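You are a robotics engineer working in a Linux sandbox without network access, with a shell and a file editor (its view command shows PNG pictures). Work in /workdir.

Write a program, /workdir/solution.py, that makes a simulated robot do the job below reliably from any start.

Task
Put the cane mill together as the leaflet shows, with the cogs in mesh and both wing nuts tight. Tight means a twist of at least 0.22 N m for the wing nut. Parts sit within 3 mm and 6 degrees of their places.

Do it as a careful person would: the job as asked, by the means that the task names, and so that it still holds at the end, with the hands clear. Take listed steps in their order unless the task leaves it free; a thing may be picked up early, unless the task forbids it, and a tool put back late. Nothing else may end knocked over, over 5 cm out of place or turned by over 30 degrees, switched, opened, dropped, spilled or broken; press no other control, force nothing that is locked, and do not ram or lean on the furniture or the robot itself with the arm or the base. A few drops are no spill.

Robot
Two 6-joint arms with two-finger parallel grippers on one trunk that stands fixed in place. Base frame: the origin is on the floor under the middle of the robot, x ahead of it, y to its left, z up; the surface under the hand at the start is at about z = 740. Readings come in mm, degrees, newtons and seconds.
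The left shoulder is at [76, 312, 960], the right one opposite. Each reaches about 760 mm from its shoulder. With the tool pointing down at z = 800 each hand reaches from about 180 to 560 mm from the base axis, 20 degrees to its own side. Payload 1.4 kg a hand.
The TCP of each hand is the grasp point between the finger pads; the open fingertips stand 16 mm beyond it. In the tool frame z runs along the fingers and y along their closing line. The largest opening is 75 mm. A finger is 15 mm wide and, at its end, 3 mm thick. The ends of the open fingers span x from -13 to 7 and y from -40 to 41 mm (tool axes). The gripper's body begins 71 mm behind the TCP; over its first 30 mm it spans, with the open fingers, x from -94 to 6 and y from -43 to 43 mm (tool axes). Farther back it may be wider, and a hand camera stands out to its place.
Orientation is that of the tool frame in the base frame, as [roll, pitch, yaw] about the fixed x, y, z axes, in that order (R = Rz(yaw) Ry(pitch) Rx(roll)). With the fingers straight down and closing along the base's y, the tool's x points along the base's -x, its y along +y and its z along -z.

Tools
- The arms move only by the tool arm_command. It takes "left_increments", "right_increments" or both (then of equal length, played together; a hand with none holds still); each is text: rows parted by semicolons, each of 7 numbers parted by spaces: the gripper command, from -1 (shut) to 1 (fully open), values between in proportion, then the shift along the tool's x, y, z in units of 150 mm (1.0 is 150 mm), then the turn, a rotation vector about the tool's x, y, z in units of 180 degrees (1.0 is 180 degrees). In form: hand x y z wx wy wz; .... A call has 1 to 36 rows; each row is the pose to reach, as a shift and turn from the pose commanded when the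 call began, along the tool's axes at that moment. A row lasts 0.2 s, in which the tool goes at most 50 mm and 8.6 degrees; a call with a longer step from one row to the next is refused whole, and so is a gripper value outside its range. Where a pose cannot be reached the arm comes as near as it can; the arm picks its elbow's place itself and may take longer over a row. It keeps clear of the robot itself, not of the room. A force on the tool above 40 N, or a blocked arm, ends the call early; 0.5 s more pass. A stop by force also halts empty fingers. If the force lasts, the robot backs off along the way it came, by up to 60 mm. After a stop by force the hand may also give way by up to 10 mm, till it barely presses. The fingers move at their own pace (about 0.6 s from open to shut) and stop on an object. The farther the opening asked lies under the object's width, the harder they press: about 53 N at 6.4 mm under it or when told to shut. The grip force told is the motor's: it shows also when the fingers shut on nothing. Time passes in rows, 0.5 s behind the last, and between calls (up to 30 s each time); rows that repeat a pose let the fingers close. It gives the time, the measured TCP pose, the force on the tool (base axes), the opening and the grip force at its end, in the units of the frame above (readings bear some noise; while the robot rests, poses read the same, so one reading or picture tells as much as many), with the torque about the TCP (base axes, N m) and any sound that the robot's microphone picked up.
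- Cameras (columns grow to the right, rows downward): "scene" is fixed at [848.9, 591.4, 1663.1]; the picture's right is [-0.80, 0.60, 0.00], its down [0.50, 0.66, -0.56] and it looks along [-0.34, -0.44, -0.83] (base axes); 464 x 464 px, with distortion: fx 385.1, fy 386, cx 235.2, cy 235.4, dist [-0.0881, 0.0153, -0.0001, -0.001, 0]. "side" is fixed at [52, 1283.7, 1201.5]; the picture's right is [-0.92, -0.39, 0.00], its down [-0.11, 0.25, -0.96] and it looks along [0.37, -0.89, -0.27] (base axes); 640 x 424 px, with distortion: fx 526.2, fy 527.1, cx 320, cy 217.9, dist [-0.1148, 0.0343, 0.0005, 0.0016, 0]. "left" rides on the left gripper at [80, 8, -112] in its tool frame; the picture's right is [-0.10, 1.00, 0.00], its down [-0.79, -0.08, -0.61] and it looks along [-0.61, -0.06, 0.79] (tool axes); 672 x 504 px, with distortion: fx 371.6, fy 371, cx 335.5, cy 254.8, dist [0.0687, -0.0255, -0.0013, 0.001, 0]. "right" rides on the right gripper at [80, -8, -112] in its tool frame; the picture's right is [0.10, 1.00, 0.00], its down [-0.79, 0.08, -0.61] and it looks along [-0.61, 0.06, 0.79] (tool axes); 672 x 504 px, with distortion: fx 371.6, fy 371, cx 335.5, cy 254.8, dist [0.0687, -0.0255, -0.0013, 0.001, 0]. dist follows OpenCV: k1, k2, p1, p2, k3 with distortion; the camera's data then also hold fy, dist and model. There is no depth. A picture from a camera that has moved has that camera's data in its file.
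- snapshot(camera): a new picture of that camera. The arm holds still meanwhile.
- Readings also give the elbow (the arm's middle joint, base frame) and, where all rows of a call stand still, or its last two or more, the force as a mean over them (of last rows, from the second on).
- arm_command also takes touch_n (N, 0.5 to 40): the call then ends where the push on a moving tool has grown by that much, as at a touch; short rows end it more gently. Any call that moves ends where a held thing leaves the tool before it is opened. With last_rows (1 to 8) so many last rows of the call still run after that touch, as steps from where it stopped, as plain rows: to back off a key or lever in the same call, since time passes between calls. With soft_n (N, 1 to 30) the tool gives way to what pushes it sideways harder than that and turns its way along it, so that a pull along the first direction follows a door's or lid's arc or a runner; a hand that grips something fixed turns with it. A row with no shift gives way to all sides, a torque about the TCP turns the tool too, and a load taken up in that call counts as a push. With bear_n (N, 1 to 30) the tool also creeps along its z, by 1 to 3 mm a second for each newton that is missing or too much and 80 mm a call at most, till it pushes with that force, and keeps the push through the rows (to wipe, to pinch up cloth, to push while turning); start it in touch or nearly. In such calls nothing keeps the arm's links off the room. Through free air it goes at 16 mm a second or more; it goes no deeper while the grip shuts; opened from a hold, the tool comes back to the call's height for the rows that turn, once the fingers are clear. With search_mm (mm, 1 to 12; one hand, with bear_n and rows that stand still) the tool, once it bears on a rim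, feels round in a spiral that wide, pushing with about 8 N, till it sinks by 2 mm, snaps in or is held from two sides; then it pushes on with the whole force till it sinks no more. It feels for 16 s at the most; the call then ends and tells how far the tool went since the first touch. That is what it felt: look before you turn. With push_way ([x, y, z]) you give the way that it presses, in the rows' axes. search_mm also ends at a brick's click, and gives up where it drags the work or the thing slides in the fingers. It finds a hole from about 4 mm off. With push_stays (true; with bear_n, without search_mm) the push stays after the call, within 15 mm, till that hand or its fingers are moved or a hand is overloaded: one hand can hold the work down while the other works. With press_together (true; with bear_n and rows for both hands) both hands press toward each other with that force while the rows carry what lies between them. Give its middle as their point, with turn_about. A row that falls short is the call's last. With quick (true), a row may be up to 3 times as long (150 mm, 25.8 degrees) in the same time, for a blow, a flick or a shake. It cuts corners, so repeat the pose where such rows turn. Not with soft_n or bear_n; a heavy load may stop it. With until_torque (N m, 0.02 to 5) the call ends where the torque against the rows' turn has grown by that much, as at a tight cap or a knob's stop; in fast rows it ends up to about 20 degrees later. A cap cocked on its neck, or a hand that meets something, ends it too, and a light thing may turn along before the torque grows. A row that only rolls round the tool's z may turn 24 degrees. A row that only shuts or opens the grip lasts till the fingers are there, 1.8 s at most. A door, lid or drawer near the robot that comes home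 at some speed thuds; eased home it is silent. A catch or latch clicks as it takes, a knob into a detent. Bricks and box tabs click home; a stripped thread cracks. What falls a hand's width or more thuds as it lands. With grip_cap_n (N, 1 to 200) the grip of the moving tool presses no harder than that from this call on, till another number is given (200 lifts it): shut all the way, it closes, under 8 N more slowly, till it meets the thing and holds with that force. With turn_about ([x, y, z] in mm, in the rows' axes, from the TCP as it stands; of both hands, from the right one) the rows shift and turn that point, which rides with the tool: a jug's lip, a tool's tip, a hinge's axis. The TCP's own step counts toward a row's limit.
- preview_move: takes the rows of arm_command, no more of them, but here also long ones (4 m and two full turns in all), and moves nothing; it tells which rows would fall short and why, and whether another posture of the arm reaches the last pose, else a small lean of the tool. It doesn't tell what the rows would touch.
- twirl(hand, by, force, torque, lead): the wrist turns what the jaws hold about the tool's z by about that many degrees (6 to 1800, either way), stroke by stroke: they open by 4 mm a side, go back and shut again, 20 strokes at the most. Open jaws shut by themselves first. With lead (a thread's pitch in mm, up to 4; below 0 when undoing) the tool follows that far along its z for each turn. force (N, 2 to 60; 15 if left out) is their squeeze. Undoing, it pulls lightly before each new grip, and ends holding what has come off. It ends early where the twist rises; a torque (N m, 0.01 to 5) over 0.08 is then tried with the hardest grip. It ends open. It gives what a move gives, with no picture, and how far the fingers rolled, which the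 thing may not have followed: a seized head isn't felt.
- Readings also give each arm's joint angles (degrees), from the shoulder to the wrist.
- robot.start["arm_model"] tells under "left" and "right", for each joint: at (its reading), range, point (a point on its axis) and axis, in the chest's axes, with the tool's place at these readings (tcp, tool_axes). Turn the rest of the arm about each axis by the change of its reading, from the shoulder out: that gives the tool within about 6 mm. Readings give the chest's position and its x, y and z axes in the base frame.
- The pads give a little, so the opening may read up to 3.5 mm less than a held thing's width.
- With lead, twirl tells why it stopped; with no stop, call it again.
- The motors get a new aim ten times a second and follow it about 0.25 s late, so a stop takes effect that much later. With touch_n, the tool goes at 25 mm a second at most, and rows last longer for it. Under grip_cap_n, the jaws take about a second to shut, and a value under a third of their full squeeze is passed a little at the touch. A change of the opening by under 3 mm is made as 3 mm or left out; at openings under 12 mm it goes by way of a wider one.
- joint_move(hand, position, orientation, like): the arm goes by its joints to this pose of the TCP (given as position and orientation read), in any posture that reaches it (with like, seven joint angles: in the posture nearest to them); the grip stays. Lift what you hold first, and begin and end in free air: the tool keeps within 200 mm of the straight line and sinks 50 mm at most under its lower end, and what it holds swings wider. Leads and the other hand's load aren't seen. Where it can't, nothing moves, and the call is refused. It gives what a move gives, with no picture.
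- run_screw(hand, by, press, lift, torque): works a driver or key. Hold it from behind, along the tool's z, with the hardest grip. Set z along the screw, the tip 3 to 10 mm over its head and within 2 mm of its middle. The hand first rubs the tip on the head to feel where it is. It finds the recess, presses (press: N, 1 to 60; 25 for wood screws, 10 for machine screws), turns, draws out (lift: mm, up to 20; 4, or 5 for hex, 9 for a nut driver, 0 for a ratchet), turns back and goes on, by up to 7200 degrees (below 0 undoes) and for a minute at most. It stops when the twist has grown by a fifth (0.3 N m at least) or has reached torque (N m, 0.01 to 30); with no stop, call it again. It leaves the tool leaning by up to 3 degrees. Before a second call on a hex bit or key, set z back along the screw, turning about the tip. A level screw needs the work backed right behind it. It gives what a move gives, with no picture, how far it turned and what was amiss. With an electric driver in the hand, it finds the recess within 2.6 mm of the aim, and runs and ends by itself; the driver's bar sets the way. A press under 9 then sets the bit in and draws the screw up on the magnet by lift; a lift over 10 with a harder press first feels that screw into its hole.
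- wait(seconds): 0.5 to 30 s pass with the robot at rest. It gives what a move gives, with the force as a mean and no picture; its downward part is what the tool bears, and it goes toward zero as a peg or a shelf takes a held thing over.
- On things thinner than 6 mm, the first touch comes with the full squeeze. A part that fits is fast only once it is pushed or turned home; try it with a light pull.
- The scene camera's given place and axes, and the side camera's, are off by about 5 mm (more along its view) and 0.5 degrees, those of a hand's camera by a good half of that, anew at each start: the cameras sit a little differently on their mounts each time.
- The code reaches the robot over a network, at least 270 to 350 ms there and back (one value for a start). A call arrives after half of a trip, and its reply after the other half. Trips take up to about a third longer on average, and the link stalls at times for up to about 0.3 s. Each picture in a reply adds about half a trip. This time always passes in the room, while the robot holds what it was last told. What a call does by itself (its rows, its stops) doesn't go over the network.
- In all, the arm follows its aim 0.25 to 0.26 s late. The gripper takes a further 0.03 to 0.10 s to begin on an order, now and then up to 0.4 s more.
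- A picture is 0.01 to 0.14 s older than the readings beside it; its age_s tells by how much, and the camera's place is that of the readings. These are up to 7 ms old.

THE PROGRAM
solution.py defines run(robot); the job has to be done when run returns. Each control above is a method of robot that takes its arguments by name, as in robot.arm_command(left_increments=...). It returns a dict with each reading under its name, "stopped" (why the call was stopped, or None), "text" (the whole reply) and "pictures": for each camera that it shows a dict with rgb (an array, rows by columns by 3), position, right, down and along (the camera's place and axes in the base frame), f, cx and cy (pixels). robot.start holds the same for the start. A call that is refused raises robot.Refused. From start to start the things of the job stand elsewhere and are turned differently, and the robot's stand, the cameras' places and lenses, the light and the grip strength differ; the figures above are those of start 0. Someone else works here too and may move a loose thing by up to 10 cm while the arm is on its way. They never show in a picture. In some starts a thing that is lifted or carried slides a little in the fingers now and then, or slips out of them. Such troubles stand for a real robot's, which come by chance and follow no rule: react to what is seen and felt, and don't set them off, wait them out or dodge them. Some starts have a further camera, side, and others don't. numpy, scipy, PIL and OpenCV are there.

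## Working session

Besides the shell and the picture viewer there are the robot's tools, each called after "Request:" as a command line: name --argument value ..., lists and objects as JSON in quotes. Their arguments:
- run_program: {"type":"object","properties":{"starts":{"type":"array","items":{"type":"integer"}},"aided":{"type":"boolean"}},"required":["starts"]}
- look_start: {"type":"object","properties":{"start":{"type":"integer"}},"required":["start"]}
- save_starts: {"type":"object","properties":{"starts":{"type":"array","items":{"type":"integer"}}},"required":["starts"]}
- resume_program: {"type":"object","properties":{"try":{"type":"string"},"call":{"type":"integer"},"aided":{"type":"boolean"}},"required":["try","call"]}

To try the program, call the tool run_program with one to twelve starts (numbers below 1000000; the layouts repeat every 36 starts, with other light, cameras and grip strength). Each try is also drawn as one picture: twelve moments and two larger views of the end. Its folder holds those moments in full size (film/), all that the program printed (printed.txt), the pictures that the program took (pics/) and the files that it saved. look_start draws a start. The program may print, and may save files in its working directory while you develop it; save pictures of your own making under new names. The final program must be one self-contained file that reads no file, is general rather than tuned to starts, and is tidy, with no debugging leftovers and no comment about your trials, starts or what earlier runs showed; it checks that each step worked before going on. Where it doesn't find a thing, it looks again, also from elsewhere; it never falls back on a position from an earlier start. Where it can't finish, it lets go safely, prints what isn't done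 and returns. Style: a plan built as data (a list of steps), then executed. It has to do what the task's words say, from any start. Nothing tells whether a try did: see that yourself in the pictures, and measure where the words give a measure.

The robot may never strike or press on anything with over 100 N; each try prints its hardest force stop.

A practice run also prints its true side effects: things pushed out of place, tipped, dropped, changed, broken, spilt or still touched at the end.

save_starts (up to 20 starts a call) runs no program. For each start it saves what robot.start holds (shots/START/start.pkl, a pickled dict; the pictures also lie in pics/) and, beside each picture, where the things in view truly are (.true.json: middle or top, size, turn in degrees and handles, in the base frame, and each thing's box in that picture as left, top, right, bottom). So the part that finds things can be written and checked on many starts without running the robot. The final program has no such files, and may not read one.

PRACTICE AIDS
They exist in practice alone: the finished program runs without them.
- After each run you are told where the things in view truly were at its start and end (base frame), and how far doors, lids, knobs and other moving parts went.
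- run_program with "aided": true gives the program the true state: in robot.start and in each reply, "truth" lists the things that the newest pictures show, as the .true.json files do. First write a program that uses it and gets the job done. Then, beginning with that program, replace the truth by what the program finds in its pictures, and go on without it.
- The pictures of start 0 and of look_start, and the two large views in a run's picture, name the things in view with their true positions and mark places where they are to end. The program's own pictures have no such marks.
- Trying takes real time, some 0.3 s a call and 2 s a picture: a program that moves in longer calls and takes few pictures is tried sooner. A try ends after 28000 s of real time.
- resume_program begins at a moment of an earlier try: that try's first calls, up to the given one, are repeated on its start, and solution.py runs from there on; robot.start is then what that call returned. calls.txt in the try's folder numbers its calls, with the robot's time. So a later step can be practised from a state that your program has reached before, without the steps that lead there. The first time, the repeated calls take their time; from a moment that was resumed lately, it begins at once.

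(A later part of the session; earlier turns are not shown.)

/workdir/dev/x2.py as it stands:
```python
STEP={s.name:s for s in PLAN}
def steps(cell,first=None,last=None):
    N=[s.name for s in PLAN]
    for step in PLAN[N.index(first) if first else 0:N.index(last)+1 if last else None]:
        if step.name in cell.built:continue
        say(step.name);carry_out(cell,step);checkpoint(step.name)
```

```bash
cd /workdir; ls; wc -l src/*; cat solution.py; ls dev; ls runs | tail -20
```

```text
dev
pics
runs
shots
solution.py
src
src_024
start0
   102 src/a_head.py
   163 src/b_solids.py
   122 src/c_models.py
   186 src/d_vision.py
    96 src/e_fit.py
   328 src/f_arm.py
    95 src/g_find.py
   228 src/h_cell.py
   194 src/i_survey.py
   162 src/j_grasp.py
   137 src/k_put.py
   130 src/l_relay.py
    89 src/m_nut.py
    71 src/y_plan.py
  2103 total
exec(open('/workdir/dev/lib.py').read());exec(open('/workdir/dev/harness.py').read());exec(open('/workdir/dev/x2.py').read())
def run(robot):
    cell,M=restore(robot,f'/workdir/runs/024_start{start_no()}/cp_guide.pkl')
    guarded(cell,lambda:steps(cell,'left post square'))
S5.pkl
__pycache__
an1.py
an2.py
an3.py
an4.py
an5.py
an6.py
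bed.pkl
beds0.pkl
col.pkl
ed.py
fake.py
fitarm.py
fitbed.py
fitfinger.py
fitfinger0.py
fitnut.py
fitparts.py
fitparts2.py
fitparts3.py
frame5.py
harness.py
kin0.py
lg.py
lib.py
m0.png
m1.png
m2.png
mont.py
sba.py
src_v1
t1.py
t2.py
t3.py
t4.py
t5.py
t6.py
t7.py
t8.py
t9.py
views5.pkl
views5t.pkl
vw.py
x1.py
x2.py
xp.py
020_start33
020_start4
020_start9
021_start13
021_start30
021_start33
021_start4
021_start9
022_start33
023_start33
024_start36
024_start40
024_start45
024_start49
024_start56
024_start59
024_start66
024_start69
025_start59
026_start59
```

```bash
cd /workdir; cat src/a_head.py src/b_solids.py src/c_models.py
```

```text
"""Assembles the cane mill with two arms, guided by the hand cameras.

Every part has a small solid model. Fitting the models' edges to pictures gives the places of
the parts and, against the fixed bed, the errors of the arms. Lengths are mm, angles degrees.
"""
import contextlib
import functools
import itertools
from typing import Callable, NamedTuple

import cv2
import numpy as np
from scipy.linalg import block_diag
from scipy.optimize import least_squares
from scipy.sparse.csgraph import dijkstra
from scipy.spatial import ConvexHull
from scipy.spatial.transform import Rotation

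cv2.setNumThreads(1)

# ---------------------------------------------------------------------------------- geometry

UP = np.array([0.0, 0.0, 1.0])


def vec(*values):
    return np.array(values, float)


def norm(v):
    return float(np.linalg.norm(v))


def wrap(angle, period=360.0):
    return (angle + period / 2) % period - period / 2


def rot_x(angle):
    c, s = np.cos(np.radians(angle)), np.sin(np.radians(angle))
    return np.array([[1.0, 0, 0], [0, c, -s], [0, s, c]])


def rot_y(angle):
    c, s = np.cos(np.radians(angle)), np.sin(np.radians(angle))
    return np.array([[c, 0, s], [0, 1.0, 0], [-s, 0, c]])


def rot_z(angle):
    c, s = np.cos(np.radians(angle)), np.sin(np.radians(angle))
    return np.array([[c, -s, 0], [s, c, 0], [0, 0, 1.0]])


def turn(rotation_vector):
    return cv2.Rodrigues(np.radians(np.asarray(rotation_vector, float)))[0]


def turn_of(matrix):
    return Rotation.from_matrix(matrix).as_rotvec(degrees=True)


class Pose:
    """A place p and axes R; pose @ other chains two poses, pose(points) carries points."""

    def __init__(self, p=(0, 0, 0), R=np.eye(3)):
        self.p, self.R = np.array(p, float), np.array(R, float)

    def __matmul__(self, other):
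        return Pose(self.p + self.R @ other.p, self.R @ other.R)

    def __call__(self, points):
        return np.asarray(points, float) @ self.R.T + self.p

    def inv(self):
        return Pose(-self.R.T @ self.p, self.R.T)

    def shifted(self, shift):
        return Pose(self.p + shift, self.R)

    def nudged(self, step):
        """Shifted by step[:3] and turned about its own place by step[3:], in the outer axes."""
        return Pose(self.p + step[:3], turn(step[3:]) @ self.R)

    def minus(self, other):
        """The step that nudges other into this pose."""
        return np.r_[self.p - other.p, turn_of(self.R @ other.R.T)]

    def turned_about(self, point, matrix):
        return Pose(point + matrix @ (self.p - point), matrix @ self.R)

    @property
    def yaw(self):
        return float(np.degrees(np.arctan2(self.R[1, 0], self.R[0, 0])))

    @property
    def tilt(self):
        return float(np.degrees(np.arccos(np.clip(self.R[2, 2], -1, 1))))


def upright(x, y, z, yaw=0.0):
    return Pose((x, y, z), rot_z(yaw))


# ------------------------------------------------------------------------------ solid models

def spread(count):
    return (np.arange(count) + 0.5) / count


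class Block:
    """A convex solid with flat faces. Edges that lie lower than floor are not looked for."""

    def __init__(self, corners, weight=1.0, floor=-np.inf, step=3.0):
        self.corners = np.array(corners, float)
        planes = ConvexHull(self.corners).equations
        self.planes = planes[np.unique(np.round(planes, 4) + 0.0, axis=0, return_index=True)[1]]
        on = np.abs(self.corners @ self.planes[:, :3].T + self.planes[:, 3]) < 1e-3
        points, tangents, faces = [np.zeros((0, 3))], [np.zeros((0, 3))], [np.zeros((0, 2), int)]
        for i, j in itertools.combinations(range(len(self.corners)), 2):
            shared = np.flatnonzero(on[i] & on[j])
            a, b = self.corners[i], self.corners[j]
            if weight and len(shared) >= 2 and max(a[2], b[2]) > floor:
                count = max(1, int(norm(b - a) / step + 0.37))
                points.append(a + np.outer(spread(count), b - a))
                tangents.append(np.tile((b - a) / norm(b - a), (count, 1)))
                faces.append(np.tile(shared[:2], (count, 1)))
        self.points, self.tangents = np.vstack(points), np.vstack(tangents)
        self.faces, self.weight = np.vstack(faces), weight

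    def edges(self, eye):
        facing = self.planes[:, :3] @ eye + self.planes[:, 3] > 0
        fronts = facing[self.faces].sum(1)
        return self.points, self.tangents, self.weight * np.choose(fronts, [0.0, 1.0, 0.6])


class Rim:
    """A level circle that shows as an edge and hides nothing, such as the mouth of a hole."""
    planes = corners = None

    def __init__(self, radius, z, at=(0, 0), weight=1.0, step=2.0, faces_up=True):
        angles = 2 * np.pi * spread(int(np.clip(2 * np.pi * radius / step + 0.37, 10, 60)))
        self.outward = np.c_[np.cos(angles), np.sin(angles), 0 * angles]
        self.points = self.outward * radius + (*at, z)
        self.tangents = np.cross(UP, self.outward)
        self.weight, self.sense = weight, 1 if faces_up else -1

    def edges(self, eye):
        seen = self.sense * (eye[2] - self.points[0, 2]) > 0
        return self.points, self.tangents, np.full(len(self.points), self.weight * seen)


class Wire:
    """A bent line that shows as an edge from everywhere and hides nothing."""
    planes = corners = None

    def __init__(self, bends, weight=1.0, step=2.0):
        points, tangents = [], []
        for a, b in zip(np.array(bends[:-1], float), np.array(bends[1:], float)):
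            count = max(2, int(norm(b - a) / step + 0.37))
            points.append(a + np.outer(spread(count), b - a))
            tangents.append(np.tile((b - a) / norm(b - a), (count, 1)))
        self.points, self.tangents, self.weight = np.vstack(points), np.vstack(tangents), weight

    def edges(self, eye):
        return self.points, self.tangents, np.full(len(self.points), self.weight)


class Round:
    """An upright cylinder or cone; weights are those of its lower rim, outline and upper rim."""

    def __init__(self, radius, low, high, at=(0, 0), top_radius=None, weights=(0, 1, 1), step=2.5):
        self.radii = vec(radius, top_radius or radius)
        self.low, self.high, self.at, self.weights = low, high, vec(*at, 0), weights
        self.rims = [Rim(r, z, at, step=step) for r, z in zip(self.radii, (low, high))]
        self.slope = (self.radii[0] - self.radii[1]) / (high - low)
        self.levels = spread(max(1, int((high - low) / step + 0.37)))
        angles = 2 * np.pi * spread(12)
        ring = np.c_[np.cos(angles), np.sin(angles), 0 * angles]
        self.corners = np.vstack([self.at + ring * r + z * UP for r, z in zip(self.radii, (low, high))])
        normals = (ring + self.slope * UP) / np.hypot(1, self.slope)
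        offsets = -np.einsum("ij,ij->i", normals, self.at + ring * radius * 0.966 + low * UP)
        self.planes = np.vstack([np.c_[normals, offsets], [0, 0, 1, -high], [0, 0, -1, low]])

    def edges(self, eye):
        found = []
        for rim, weight, sense in zip(self.rims, self.weights[::2], (-1, 1)):
            sight = eye - rim.points
            wall = np.einsum("ij,ij->i", rim.outward + self.slope * UP, sight) > 0
            fronts = wall.astype(int) + (sense * sight[:, 2] > 0)
            found.append((rim.points, rim.tangents, weight * np.choose(fronts, [0.0, 1.0, 0.6])))
        sight = eye - self.at - self.low * UP
        cosine = (self.radii[0] - self.slope * sight[2]) / max(norm(sight[:2]), 1e-6)
        for sense in (-1, 1):
            angle = np.arctan2(sight[1], sight[0]) + sense * np.arccos(np.clip(cosine, -1, 1))
            out = vec(np.cos(angle), np.sin(angle), 0)
            a = self.at + out * self.radii[0] + self.low * UP
            b = self.at + out * self.radii[1] + self.high * UP
            count = len(self.levels)
            found.append((a + np.outer(self.levels, b - a), np.tile((b - a) / norm(b - a), (count, 1)),
                          np.full(count, self.weights[1] * (abs(cosine) < 1))))
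        return [np.concatenate(column) for column in zip(*found)]


def box(xs, ys, zs, **options):
    return Block(list(itertools.product(xs, ys, zs)), **options)


class Model:
    """The shapes that make up one thing, in its own frame."""

    def __init__(self, *shapes):
        self.shapes = shapes
        self.solids = [shape for shape in shapes if shape.planes is not None]
        self.corners = np.vstack([solid.corners for solid in self.solids])
        most = max(len(solid.planes) for solid in self.solids)
        self.planes = np.array([np.resize(solid.planes, (most, 4)) for solid in self.solids])
        self.middle = (self.corners.min(0) + self.corners.max(0)) / 2
        self.radius = np.linalg.norm(self.corners - self.middle, axis=1).max()

    def edges(self, eye):
        """Points, tangents and weights of the edges that face an eye."""
        return [np.concatenate(column) for column in zip(*(s.edges(eye) for s in self.shapes))]

    def hides(self, eye, points, grown=-0.25):
        """Which points lie in or behind this thing, seen from the eye."""
        rays = points - eye
        share = np.clip(rays @ (self.middle - eye) / np.einsum("ij,ij->i", rays, rays), 0, 1)
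        hidden = np.linalg.norm(eye + rays * share[:, None] - self.middle, axis=1) < self.radius + 3
        if hidden.any():
            outside = (self.planes[..., :3] @ eye + self.planes[..., 3] - grown)[..., None]
            rate = self.planes[..., :3] @ rays[hidden].T
            cross = -outside / np.where(np.abs(rate) < 1e-9, 1e-9, rate)
            enter = np.where(rate <= -1e-9, cross, 0).max(1)
            leave = np.where(rate > -1e-9, cross, 1).min(1)
            hidden[hidden] = (np.maximum(enter, 0) < np.minimum(leave, 1)).any(0)
        return hidden

    def gaps(self, points):
        """How far each point lies outside this thing (a little less near its corners)."""
        return (self.planes[..., :3] @ points.T + self.planes[..., 3:]).max(1).min(0)

    def body(self):
        """The biggest of the solids."""
        return Model(max(self.solids, key=lambda solid: np.ptp(solid.corners, axis=0).prod()))

    def paint(self):
        """Some points inside the body, whose colour in a picture stands for the thing's."""
        points = self.body.skin(self.body.radius / 6)
        return self.body.middle + 0.7 * (points[::len(points) // 80 + 1] - self.body.middle)

    @functools.lru_cache(None)
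    def skin(self, step):
        """Points that cover the surface at about this spacing."""
        low, high = self.corners.min(0), self.corners.max(0)
        axes = [np.linspace(a, b, int((b - a) / step) + 2) for a, b in zip(low, high)]
        grid = np.stack(np.meshgrid(*axes), -1).reshape(-1, 3)
        heights = self.planes[..., :3] @ grid.T + self.planes[..., 3:]
        solid = heights.max(1).argmin(0)
        heights = heights[solid, :, np.arange(len(grid))]
        gaps, normals = heights.max(1), self.planes[solid, heights.argmax(1), :3]
        points = (grid - normals * gaps[:, None])[np.abs(gaps) < 0.55 * step]
        return np.vstack([points[self.gaps(points) < 0.3], self.corners])


# ---------------------------------------------------------------------------------- the mill
# Each part's frame stands under its axis. The bed's lies on its top, in the middle hole, with
# x along the row of holes to the right and y away from the spout.

TABLE, NEAR_EDGE = 740.0, 280.0
BED_HEIGHT = 34.0
HOLES, RODS, PEGS, RECESS = (-52, 0, 52), (-112, 112), ((3, -44), (49, -44)), (-46, -54)


def roller(*top):
    tooth = [(r, side * half, z) for r, half in ((21, 2.8), (28.8, 1.6)) for side in (-1, 1) for z in (72, 81)]
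    tooth += [(r, 0, z) for r in (21, 28.8) for z in (69, 84)]
    teeth = [Block(tooth @ rot_z(30 * k).T, weight=0.15) for k in range(12)]
    return Model(Round(6, 1, 16, weights=(0.5, 1, 0)), Round(22, 16, 86, weights=(1, 1, 1)), *teeth, *top)


def wing_nut():
    outline = [(6, 1.5), (6, 10), (11.3, 19.2), (18, 20.8), (21.8, 16), (20.3, 8), (15, 3)]
    wings = [Block([(side * x, y, z) for x, z in outline for y in (-2.2, 2.2)], weight=0.6, floor=11, step=1.5)
             for side in (-1, 1)]
    return Model(Round(8.2, 0, 11, weights=(0.2, 0.3, 1), step=1.5), Rim(4.45, 11, weight=2, step=1.5), *wings)


MODELS = {
    "bed": Model(box((-145, 145), (-82, 46), (-BED_HEIGHT, 0), floor=-1, step=5),
                 Rim(22.6, 0, RECESS, step=3), *[Rim(10.6, 0, (x, 0)) for x in HOLES],
                 *[Round(4, 0, 113.5, (x, 0), weights=(0, 0.5, 1), step=4) for x in RODS],
                 *[Round(2.5, 0, 10, at, weights=(0, 0, 0)) for at in PEGS],
                 box((-51, -41), (-104, -82), (-20, -6), weight=0)),
    "leaflet": Model(Block([(x, y, z) for x in (-218, 218) for y, z in ((-85, 0), (85, 0), (0, 285))], step=8)),
    "rack": Model(box((-118, 118), (-26, 26), (0, 22), floor=1, step=5)),
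    "bush": Model(Round(10, 0, 12, weights=(0.5, 1, 0), step=2), Round(14, 12, 19, weights=(1, 1, 1), step=2),
                  Rim(7, 19, weight=0.4)),
    "side roller": roller(Round(6, 86, 113, weights=(0, 1, 0.5))),
    "drive roller": roller(Round(6, 86, 130, weights=(0, 1, 0)),
                           box((-4.3, 4.3), (-4.3, 4.3), (130, 146), floor=131, step=2)),
    "post": Model(box((-15, 15), (-15, 15), (0, 82)), Rim(4.8, 82)),
    "beam": Model(box((-130, 130), (-22, 22), (0, 18), step=4),
                  *[Rim(10.6, 18, (x, 0)) for x in HOLES], *[Rim(4.7, 18, (x, 0)) for x in RODS]),
    "guide": Model(box((-33, 33), (-7, 7), (0, 62))),
    "strainer": Model(Round(22, 0, 24, weights=(0.4, 1, 1)), Rim(19.2, 24)),
    "crank": Model(box((-13, 13), (-13, 13), (0, 23), step=2), box((13, 128), (-8, 8), (0, 12)),
                   Round(4, 12, 43, (118, 0))),
    "grip": Model(Round(11.5, 0, 38, top_radius=13, weights=(0.5, 1, 0)),
                  Round(13, 38, 46, top_radius=9, weights=(1, 1, 1))),
    "wing nut": wing_nut(),
}

# The turn after which a thing is the same again; round things are left out.
PERIODS = {"bed": 360, "leaflet": 180, "rack": 180, "side roller": 30, "drive roller": 90, "post": 90,
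           "beam": 180, "guide": 180, "crank": 360, "wing nut": 180}

WEIGHTS = {"side roller": 2.4, "drive roller": 2.6, "beam": 4.7, "post": 0.5, "guide": 0.7, "crank": 0.6}      # newtons


def stance(kind, about_y, about_x=0):
    """The pose in which a thing that is tipped over by these angles rests on the level z = 0."""
    R = rot_y(about_y) @ rot_x(about_x)
    return Pose((0, 0, -(MODELS[kind].corners @ R[2]).min()), R)


# The ways in which each part can rest: upright, on its side, and then any others.
STANCES = {kind: [stance(kind, *angles) for angles in ((0,), *others)] for kind, others in {
    "bush": ((90,), (72,), (180,)), "strainer": ((90,), (180,)), "grip": ((88,),), "post": ((90,),), "beam": (),
    "side roller": ((83,),), "drive roller": ((83,),), "guide": ((0, 90), (90,)), "crank": ((0, 90), (0, -90)),
    "wing nut": ((0, 105), (180,))}.items()}

# Ranges of redness, blueness and brightness, as logarithms against the bare table.
GREEN = (-0.9, -0.25), (-0.5, 0.15), (-3, 1)
WOOD = (0.1, 0.37), (-0.46, -0.16), (-1.5, 0.6)
IRON_RED = (0.33, 0.7), (-0.5, 0.08), (-3, 0)
COLOURS = {
    "bed": GREEN, "beam": GREEN, "rack": WOOD, "post": WOOD, "side roller": IRON_RED, "drive roller": IRON_RED,
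    "leaflet": ((-0.25, -0.02), (0.02, 0.3), (0.15, 2)),
    "bush": ((-0.05, 0.55), (-1.05, -0.46), (-2, 0.8)),
    "guide": ((0.08, 0.45), (-1.5, -0.8), (-1.3, 0.6)),
    "crank": ((0.6, 1.5), (-0.3, 0.25), (-2.2, 0.3)),
    "grip": ((0.1, 0.48), (-0.33, 0.08), (-3, -0.7)),
    "strainer": ((-0.22, 0.04), (-0.06, 0.25), (-2, -0.35)),
    "wing nut": ((-0.25, 0.12), (-0.2, 0.25), (-4, 2)),
}

# ---------------------------------------------------------------------------------- the hands
# A finger's sections are (z, least x, greatest x, thickness) in the tool's frame.

FINGER = ((15.5, -6, 6, 2.6), (6.7, -13, 6.6, 4.2), (-11.5, -29, 6.7, 7.4), (-31, -46, 7, 15),
          (-52, -78, 7, 24), (-71, -94, 7, 24))
FINGER_LINES = (((7.2, 2.7, 13.6), (7.3, 7.3, -12.7), (7.5, 9.6, -19.7), (7.6, 14.6, -31.7), (7.6, 23.4, -52.7)),
                ((-5.3, 0.25, 13.1), (-12.1, 0.1, 5.4), (-23.9, 0.55, -8.1), (-38.9, 1.55, -25.1)),
                ((6.4, 0.3, 14.1), (6.4, 1.7, 14.1)))
PALM = box((-94, 7), (-43, 43), (-101, -71), weight=0)
WRIST = Model(box((-85, 0), (-40, 40), (-210, -101), weight=0), box((0, 106), (-30, 30), (-140, -97), weight=0))
FOREARM = Model(box((-60, 60), (-48, 48), (0, 300), weight=0))


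@functools.lru_cache(None)
def hand_model(opening):
    return Model(PALM, *[Block([(x, side * (opening / 2 + y), z) for z, *xs, thickness in sections
                                for x in xs for y in (0, thickness)], weight=0)
                         for side in (-1, 1) for sections in (FINGER[:3], FINGER[2:])])


def finger_outline(opening):
    return Model(PALM, *[Wire([(x, side * (opening / 2 + y), z) for x, y, z in line], step=1.5)
                         for side in (-1, 1) for line in FINGER_LINES])


def beads(a, b, radius):
    """Balls (x, y, z, radius) that fill a rod from a to b."""
    count = int(norm(np.subtract(b, a)) / (0.7 * radius)) + 2
    return np.c_[np.linspace(a, b, count), np.full(count, radius)]


@functools.lru_cache(None)
def hand_balls(opening, side):
    fingers = Model(*hand_model(opening).solids[1:])
    fine, coarse = fingers.skin(4.5), hand_model(opening).skin(7.5)
    points = np.vstack([fine[fine[:, 2] > -20], coarse[coarse[:, 2] <= -20]])
    return np.vstack([np.c_[points, np.zeros(len(points))], beads((-44, 0, -125), (-44, 0, -170), 35),
                      beads((-10, 0, -125), (70, 8 * side, -122), 12), [(85, 8 * side, -118, 21)]])
```

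```bash
cd /workdir; cat src/d_vision.py src/e_fit.py
```

```text
# ---------------------------------------------------------------------------------- pictures

def sample(image, uv):
    """The image's values at the places uv (any shape that ends in 2)."""
    flat = np.asarray(uv, np.float32).reshape(-1, 2)
    width = 1024
    grid = np.resize(flat, (len(flat) // width + 1, width, 2))
    values = cv2.remap(image, grid, None, cv2.INTER_LINEAR, borderMode=cv2.BORDER_REPLICATE)
    return values.reshape(-1, *image.shape[2:])[:len(flat)].reshape(uv.shape[:-1] + image.shape[2:])


class View:
    """A picture, its lens and the pose of its camera (x right, y down, z along)."""

    def __init__(self, picture):
        self.rgb = np.asarray(picture["rgb"])
        self.focal = vec(picture["f"], picture.get("fy", picture["f"]))
        self.centre = vec(picture["cx"], picture["cy"])
        self.dist = np.array(picture.get("dist", np.zeros(5)), float)
        u, _, v = np.linalg.svd(np.array([picture["right"], picture["down"], picture["along"]], float).T)
        self.pose = Pose(picture["position"], u @ v)
        self.size = vec(*self.rgb.shape[1::-1])
        self.screens, self.table_tint = [], None

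    @property
    @functools.lru_cache(3)
    def light(self):
        return cv2.GaussianBlur(self.rgb.astype(np.float32) ** 2 / 255, (0, 0), 0.6)

    def project(self, points):
        """Pixels and depths of points."""
        local = (points - self.pose.p) @ self.pose.R
        depth = local[..., 2]
        x, y = np.moveaxis(np.clip(local[..., :2] / np.maximum(depth, 1)[..., None], -1.3, 1.3), -1, 0)
        k1, k2, p1, p2, k3 = self.dist
        r2 = x * x + y * y
        gain = 1 + r2 * (k1 + r2 * (k2 + r2 * k3))
        uv = np.stack([x * gain + 2 * p1 * x * y + p2 * (r2 + 2 * x * x),
                       y * gain + p1 * (r2 + 2 * y * y) + 2 * p2 * x * y], -1)
        return uv * self.focal + self.centre, depth

    def rays(self, uv):
        """Unit directions through pixels."""
        lens = np.array([[self.focal[0], 0, self.centre[0]], [0, self.focal[1], self.centre[1]], [0, 0, 1]])
        flat = cv2.undistortPoints(np.asarray(uv, float).reshape(-1, 1, 2), lens, self.dist)[:, 0]
        rays = np.c_[flat, np.ones(len(flat))] @ self.pose.R.T
        return rays / np.linalg.norm(rays, axis=1, keepdims=True)

    def on_level(self, uv, z):
        rays = self.rays(uv)
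        return self.pose.p + rays * ((z - self.pose.p[2]) / np.minimum(rays[:, 2], -1e-3))[:, None]

    def frames(self, points, margin=4):
        uv, depth = self.project(points)
        return (depth > 20) & (uv > margin).all(-1) & (uv < self.size - 1 - margin).all(-1)

    def shows(self, points, things=()):
        """Which points are in the picture and hidden neither by the things nor by a hand."""
        seen = self.frames(points)
        covers = [(thing.model, thing.pose, -0.25) for thing in things]
        for model, pose, grown in covers + [(m, self.pose @ p, g) for m, p, g in self.screens]:
            if seen.any():
                back = pose.inv()
                seen[seen] = ~model.hides(back(self.pose.p), back(points[seen]), grown)
        return seen

    def across(self, points, tangents):
        """Pixels of edge points, the edges' normals in the picture and the foreshortening."""
        uv, depth = self.project(points)
        along = self.project(points + 0.1 * tangents)[0] - uv
        length = np.maximum(np.linalg.norm(along, axis=-1, keepdims=True), 1e-9)
        return uv, along[..., ::-1] / length * (1, -1), length[..., 0] * depth * 10 / self.focal[0]

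    def edge_profiles(self, uv, normals, reach):
        """The strength of an edge at each half pixel within reach of the places uv."""
        offsets = np.arange(-reach - 1, reach + 1.01, 0.5)
        sideways = normals[:, ::-1] * (1, -1)
        grid = (uv[:, None, None] + offsets[:, None, None] * normals[:, None, None]
                + vec(-2, -1, 0, 1, 2)[:, None] * sideways[:, None, None])
        lines = sample(self.light, grid).mean(2)
        slope = (lines[:, 4:] - lines[:, :-4]) * 0.25 + (lines[:, 3:-1] - lines[:, 1:-3]) * 0.5
        colour = slope - slope.mean(2, keepdims=True)
        tone = np.sqrt(255 * lines.mean((1, 2)) + 64)[:, None]
        gain = 765 / (tone * np.sqrt(tone + 6))
        return offsets[2:-2], gain * np.sqrt((slope ** 2).mean(2) + 4 * (colour ** 2).mean(2))

    @functools.lru_cache(6)
    def edge_layers(self):
        """For six directions of the normal, how surely (up to 255) each pixel lies on an edge."""
        tone = np.sqrt(255 * cv2.blur(self.light.mean(2), (5, 5)) + 64)
        slopes = np.array([cv2.Sobel(self.light, -1, *order, ksize=3, scale=1 / 8) for order in ((1, 0), (0, 1))])
        slopes = 2 * slopes - slopes.mean(3, keepdims=True)
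        slopes *= (765 / (tone * np.sqrt(tone + 6)))[..., None]
        xx, xy, yy = ((slopes[i] * slopes[j]).mean(2) for i, j in ((0, 0), (0, 1), (1, 1)))
        layers = []
        for c, s in [rot_z(30 * k)[:2, 0].tolist() for k in range(6)]:
            across = c * c * xx + 2 * c * s * xy + s * s * yy
            layers.append(np.uint8(255 * (across / (xx + yy + 1e-3)) ** 2 * saturate(np.sqrt(np.abs(across)))))
        return layers

    @functools.lru_cache(8)
    def edge_maps(self, blur):
        """The same for an edge within blur pixels."""
        square = np.ones((2 * (blur // 2) + 1,) * 2, np.uint8)
        return np.array([cv2.GaussianBlur(cv2.dilate(layer, square), (0, 0), 0.5 * blur) for layer in self.edge_layers()])

    @functools.lru_cache(3)
    def tints(self):
        """Each pixel's redness, blueness and brightness, as logarithms against the bare table."""
        red, green, blue = cv2.split(0.5 * cv2.log(self.light + 0.25))
        tints = np.dstack([red - green, blue - green, green])
        if self.table_tint is None:
            spots = np.array(list(itertools.product(range(280, 840, 12), range(-560, 560, 12), [TABLE])), float)
            table = sample(tints, self.project(spots[self.shows(spots)])[0])
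            table = table[(np.abs(table[:, :2] - (0.08, -0.12)) < (0.16, 0.25)).all(1)]
            self.table_tint = np.median(table, axis=0) if len(table) > 20 else np.float32([0.08, -0.12, 2])
        return tints - self.table_tint

    @functools.lru_cache(6)
    def likeness(self, kind):
        """From 0 to 1, how much each pixel has the colour of this kind of thing."""
        inside = [np.minimum(tint - low, high - tint) / soft
                  for tint, (low, high), soft in zip(cv2.split(self.tints()), COLOURS[kind], (0.08, 0.08, 0.25))]
        return np.clip(0.5 + np.min(inside, 0), 0, 1) * (self.bores() if kind == "wing nut" else 1)

    def bores(self):
        """From 0 to 1, how surely each pixel is near a dark spot with bright pixels all round it."""
        tone, line = self.tints()[..., 2], np.ones((1, 23), np.uint8)
        slant = np.eye(17, dtype=np.uint8)
        closed = [cv2.morphologyEx(tone, cv2.MORPH_CLOSE, np.ascontiguousarray(element))
                  for element in (line, line.T, slant, slant[::-1])]
        depth = cv2.GaussianBlur(np.min(closed, 0) - tone, (0, 0), 1.0)
        return cv2.dilate(np.clip((depth - 0.35) / 0.4, 0, 1), cv2.getStructuringElement(cv2.MORPH_ELLIPSE, (15, 15)))


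class Thing:
    """A part or fixture: its kind, its model and where it is believed to be."""

    def __init__(self, kind, pose, model=None):
        self.kind, self.pose, self.model = kind, pose, model or MODELS[kind]
        self.seat = None        # once it is built in, the pose that it should have


def visible_edges(view, thing, scene):
    """The thing's edge points that the view shows, with tangents and weights, in its own frame."""
    points, tangents, weights = thing.model.edges(thing.pose.inv()(view.pose.p))
    keep = weights > 0
    others = [other for other in scene if other is not thing]
    keep[keep] = view.shows(thing.pose(points[keep]), [thing] + others)
    return points[keep], tangents[keep], weights[keep]


def visible_faces(view, thing, scene):
    """Points of the thing's body that the view shows, in its own frame."""
    points = thing.model.paint
    return points[view.shows(thing.pose(points), [other for other in scene if other is not thing])]


def saturate(strength):
    return strength ** 2 / (strength ** 2 + 4.0 ** 2)


def match_edges(view, points, tangents, reach):
    """For model edge points, the likeliest picture edge: normals, offsets and confidences."""
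    uv, normals, length = view.across(points, tangents)
    offsets, strength = view.edge_profiles(uv, normals, np.ceil(reach * 2 + 1))
    before, here, after = strength[:, :-2], strength[:, 1:-1], strength[:, 2:]
    peak = (here >= before) & (here > after)
    places = offsets[1:-1] + 0.25 * np.clip((before - after) / np.minimum(before - 2 * here + after, -1e-6), -1, 1)
    merit = peak * saturate(here) * here ** 0.25 * np.exp(-0.5 * (places / reach) ** 2)
    best = np.arange(len(uv)), merit.argmax(1)
    return uv, normals, places[best], peak[best] * saturate(here[best]) * np.minimum(1, 1.5 * length)


def edge_slopes(view, points, normals):
    """How many pixels each edge point moves across its edge per mm along the base's axes."""
    uv = view.project(points)[0]
    return np.stack([np.einsum("ij,ij->i", view.project(points + 0.05 * axis)[0] - uv, normals)
                     for axis in np.eye(3)], 1) / 0.05


def step_slopes(slopes, points, pivot):
    """The same for a step (shift, turn) of a pose at the pivot."""
    return np.c_[slopes, np.cross(points - pivot, slopes) * np.pi / 180]


# ----------------------------------------------------------------------------------- fitting

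def loose(*sigmas, axes=np.eye(3)):
    """The spread of a pose: how far it may shift along, and turn about, each of the axes."""
    return (np.kron(np.eye(2), axes) * sigmas)[:, np.flatnonzero(sigmas)]


def fit(views, things, scene, spreads, reaches, rider=None):
    """Moves the views and things that have a spread until the things' edges meet the pictures'.

    The rider is a thing in the hand of the first view: it moves along with that.
    Returns how much the pictures told about each of them, as an information matrix of its step.
    """
    starts = {owner: owner.pose for owner in spreads}
    columns = {owner: slice(6 * k, 6 * k + 6) for k, owner in enumerate(spreads)}
    basis = block_diag(*spreads.values())
    if rider:
        shifts, turns = np.split(basis[columns[views[0]]], 2)
        swings = np.cross(np.radians(turns), rider.pose.p - views[0].pose.p, axis=0)
        basis[columns[rider]] += np.vstack([shifts + swings, turns])
    amounts, edges = np.zeros(basis.shape[1]), {}
    for count, reach in enumerate(reaches):
        told, pull = np.zeros((len(basis), len(basis))), np.zeros(len(basis))
        for view, thing in itertools.product(views, things):
            if count % 3 == 0:
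                edges[view, thing] = visible_edges(view, thing, scene)
            points, tangents, weights = edges[view, thing]
            if len(points) < 4:
                continue
            points = thing.pose(points)
            _, normals, offsets, trust = match_edges(view, points, tangents @ thing.pose.R.T, reach)
            slopes, rates = edge_slopes(view, points, normals), np.zeros((len(points), len(basis)))
            for owner, sense in ((thing, 1), (view, -1)):
                if owner in spreads:
                    rates[:, columns[owner]] = sense * step_slopes(slopes, points, owner.pose.p)
            weights = weights * trust / (1 + (offsets / (0.6 * reach)) ** 2) ** 2 / 0.8 ** 2
            told += rates.T @ (rates * weights[:, None])
            pull += rates.T @ (weights * offsets)
        amounts += np.linalg.solve(basis.T @ told @ basis + np.eye(len(amounts)), basis.T @ pull - amounts)
        for owner in spreads:
            owner.pose = starts[owner].nudged((basis @ amounts)[columns[owner]])
    return {owner: told[part, part] for owner, part in columns.items()}


def edge_support(views, thing, scene):
    """The share of the thing's visible edges that the pictures confirm, and how many there are."""
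    met = total = 0.0
    for view in views:
        points, tangents, weights = visible_edges(view, thing, scene)
        if len(points):
            _, _, offsets, trust = match_edges(view, thing.pose(points), tangents @ thing.pose.R.T, 1.0)
            met += weights @ (trust * np.exp(-0.5 * (offsets / 0.8) ** 2))
            total += weights.sum()
    return met / (total + 3), total


def stepped_pixels(view, thing, points, steps):
    """Where points of the thing come to lie in the picture after each of the small steps."""
    points = thing.pose(points)
    pixels = view.project(points)[0]
    return [np.clip(pixels[:, k] + 0.5 + steps @ step_slopes(
        edge_slopes(view, points, np.eye(2)[[k] * len(points)]), points, thing.pose.p).T,
        0, view.size[k] - 1).astype(int) for k in (1, 0)]


def step_scores(views, thing, scene, steps, blur):
    """For each step of the thing, how well the pictures show its edges and its colour."""
    edges, colours, edge_count, colour_count = np.zeros(len(steps)), np.zeros(len(steps)), 3.0, 3.0
    for view in views:
        points, tangents, weights = visible_edges(view, thing, scene)
        if len(points) < 4:
            continue
        some = slice(None, None, len(points) // 120 + 1)
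        points, tangents, weights = points[some], tangents[some], weights[some] * some.step
        normals = view.across(thing.pose(points), tangents @ thing.pose.R.T)[1]
        layers = np.round(np.arctan2(normals[:, 1], normals[:, 0]) * 6 / np.pi).astype(int) % 6
        edges += view.edge_maps(blur)[(layers, *stepped_pixels(view, thing, points, steps))] @ weights
        edge_count += weights.sum()
        points = visible_faces(view, thing, scene)
        if len(points):
            colours += view.likeness(thing.kind)[tuple(stepped_pixels(view, thing, points, steps))].sum(1)
            colour_count += len(points)
    return edges / 255 / edge_count + 0.5 * colours / colour_count


def search(views, thing, scene, scope, blurs):
    """Tries many poses within the scope, more narrowly each round; returns the best score."""
    dice = np.random.default_rng(0)
    count = 60 * scope.shape[1] ** 2
    for blur in blurs:
        steps = np.vstack([np.zeros(6), dice.uniform(-1, 1, (count, scope.shape[1])) @ scope.T])
        scores = step_scores(views, thing, scene, steps * (blur / blurs[0]) ** 1.3, blur)
        thing.pose = thing.pose.nudged(steps[scores.argmax()] * (blur / blurs[0]) ** 1.3)
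    return scores.max()
```

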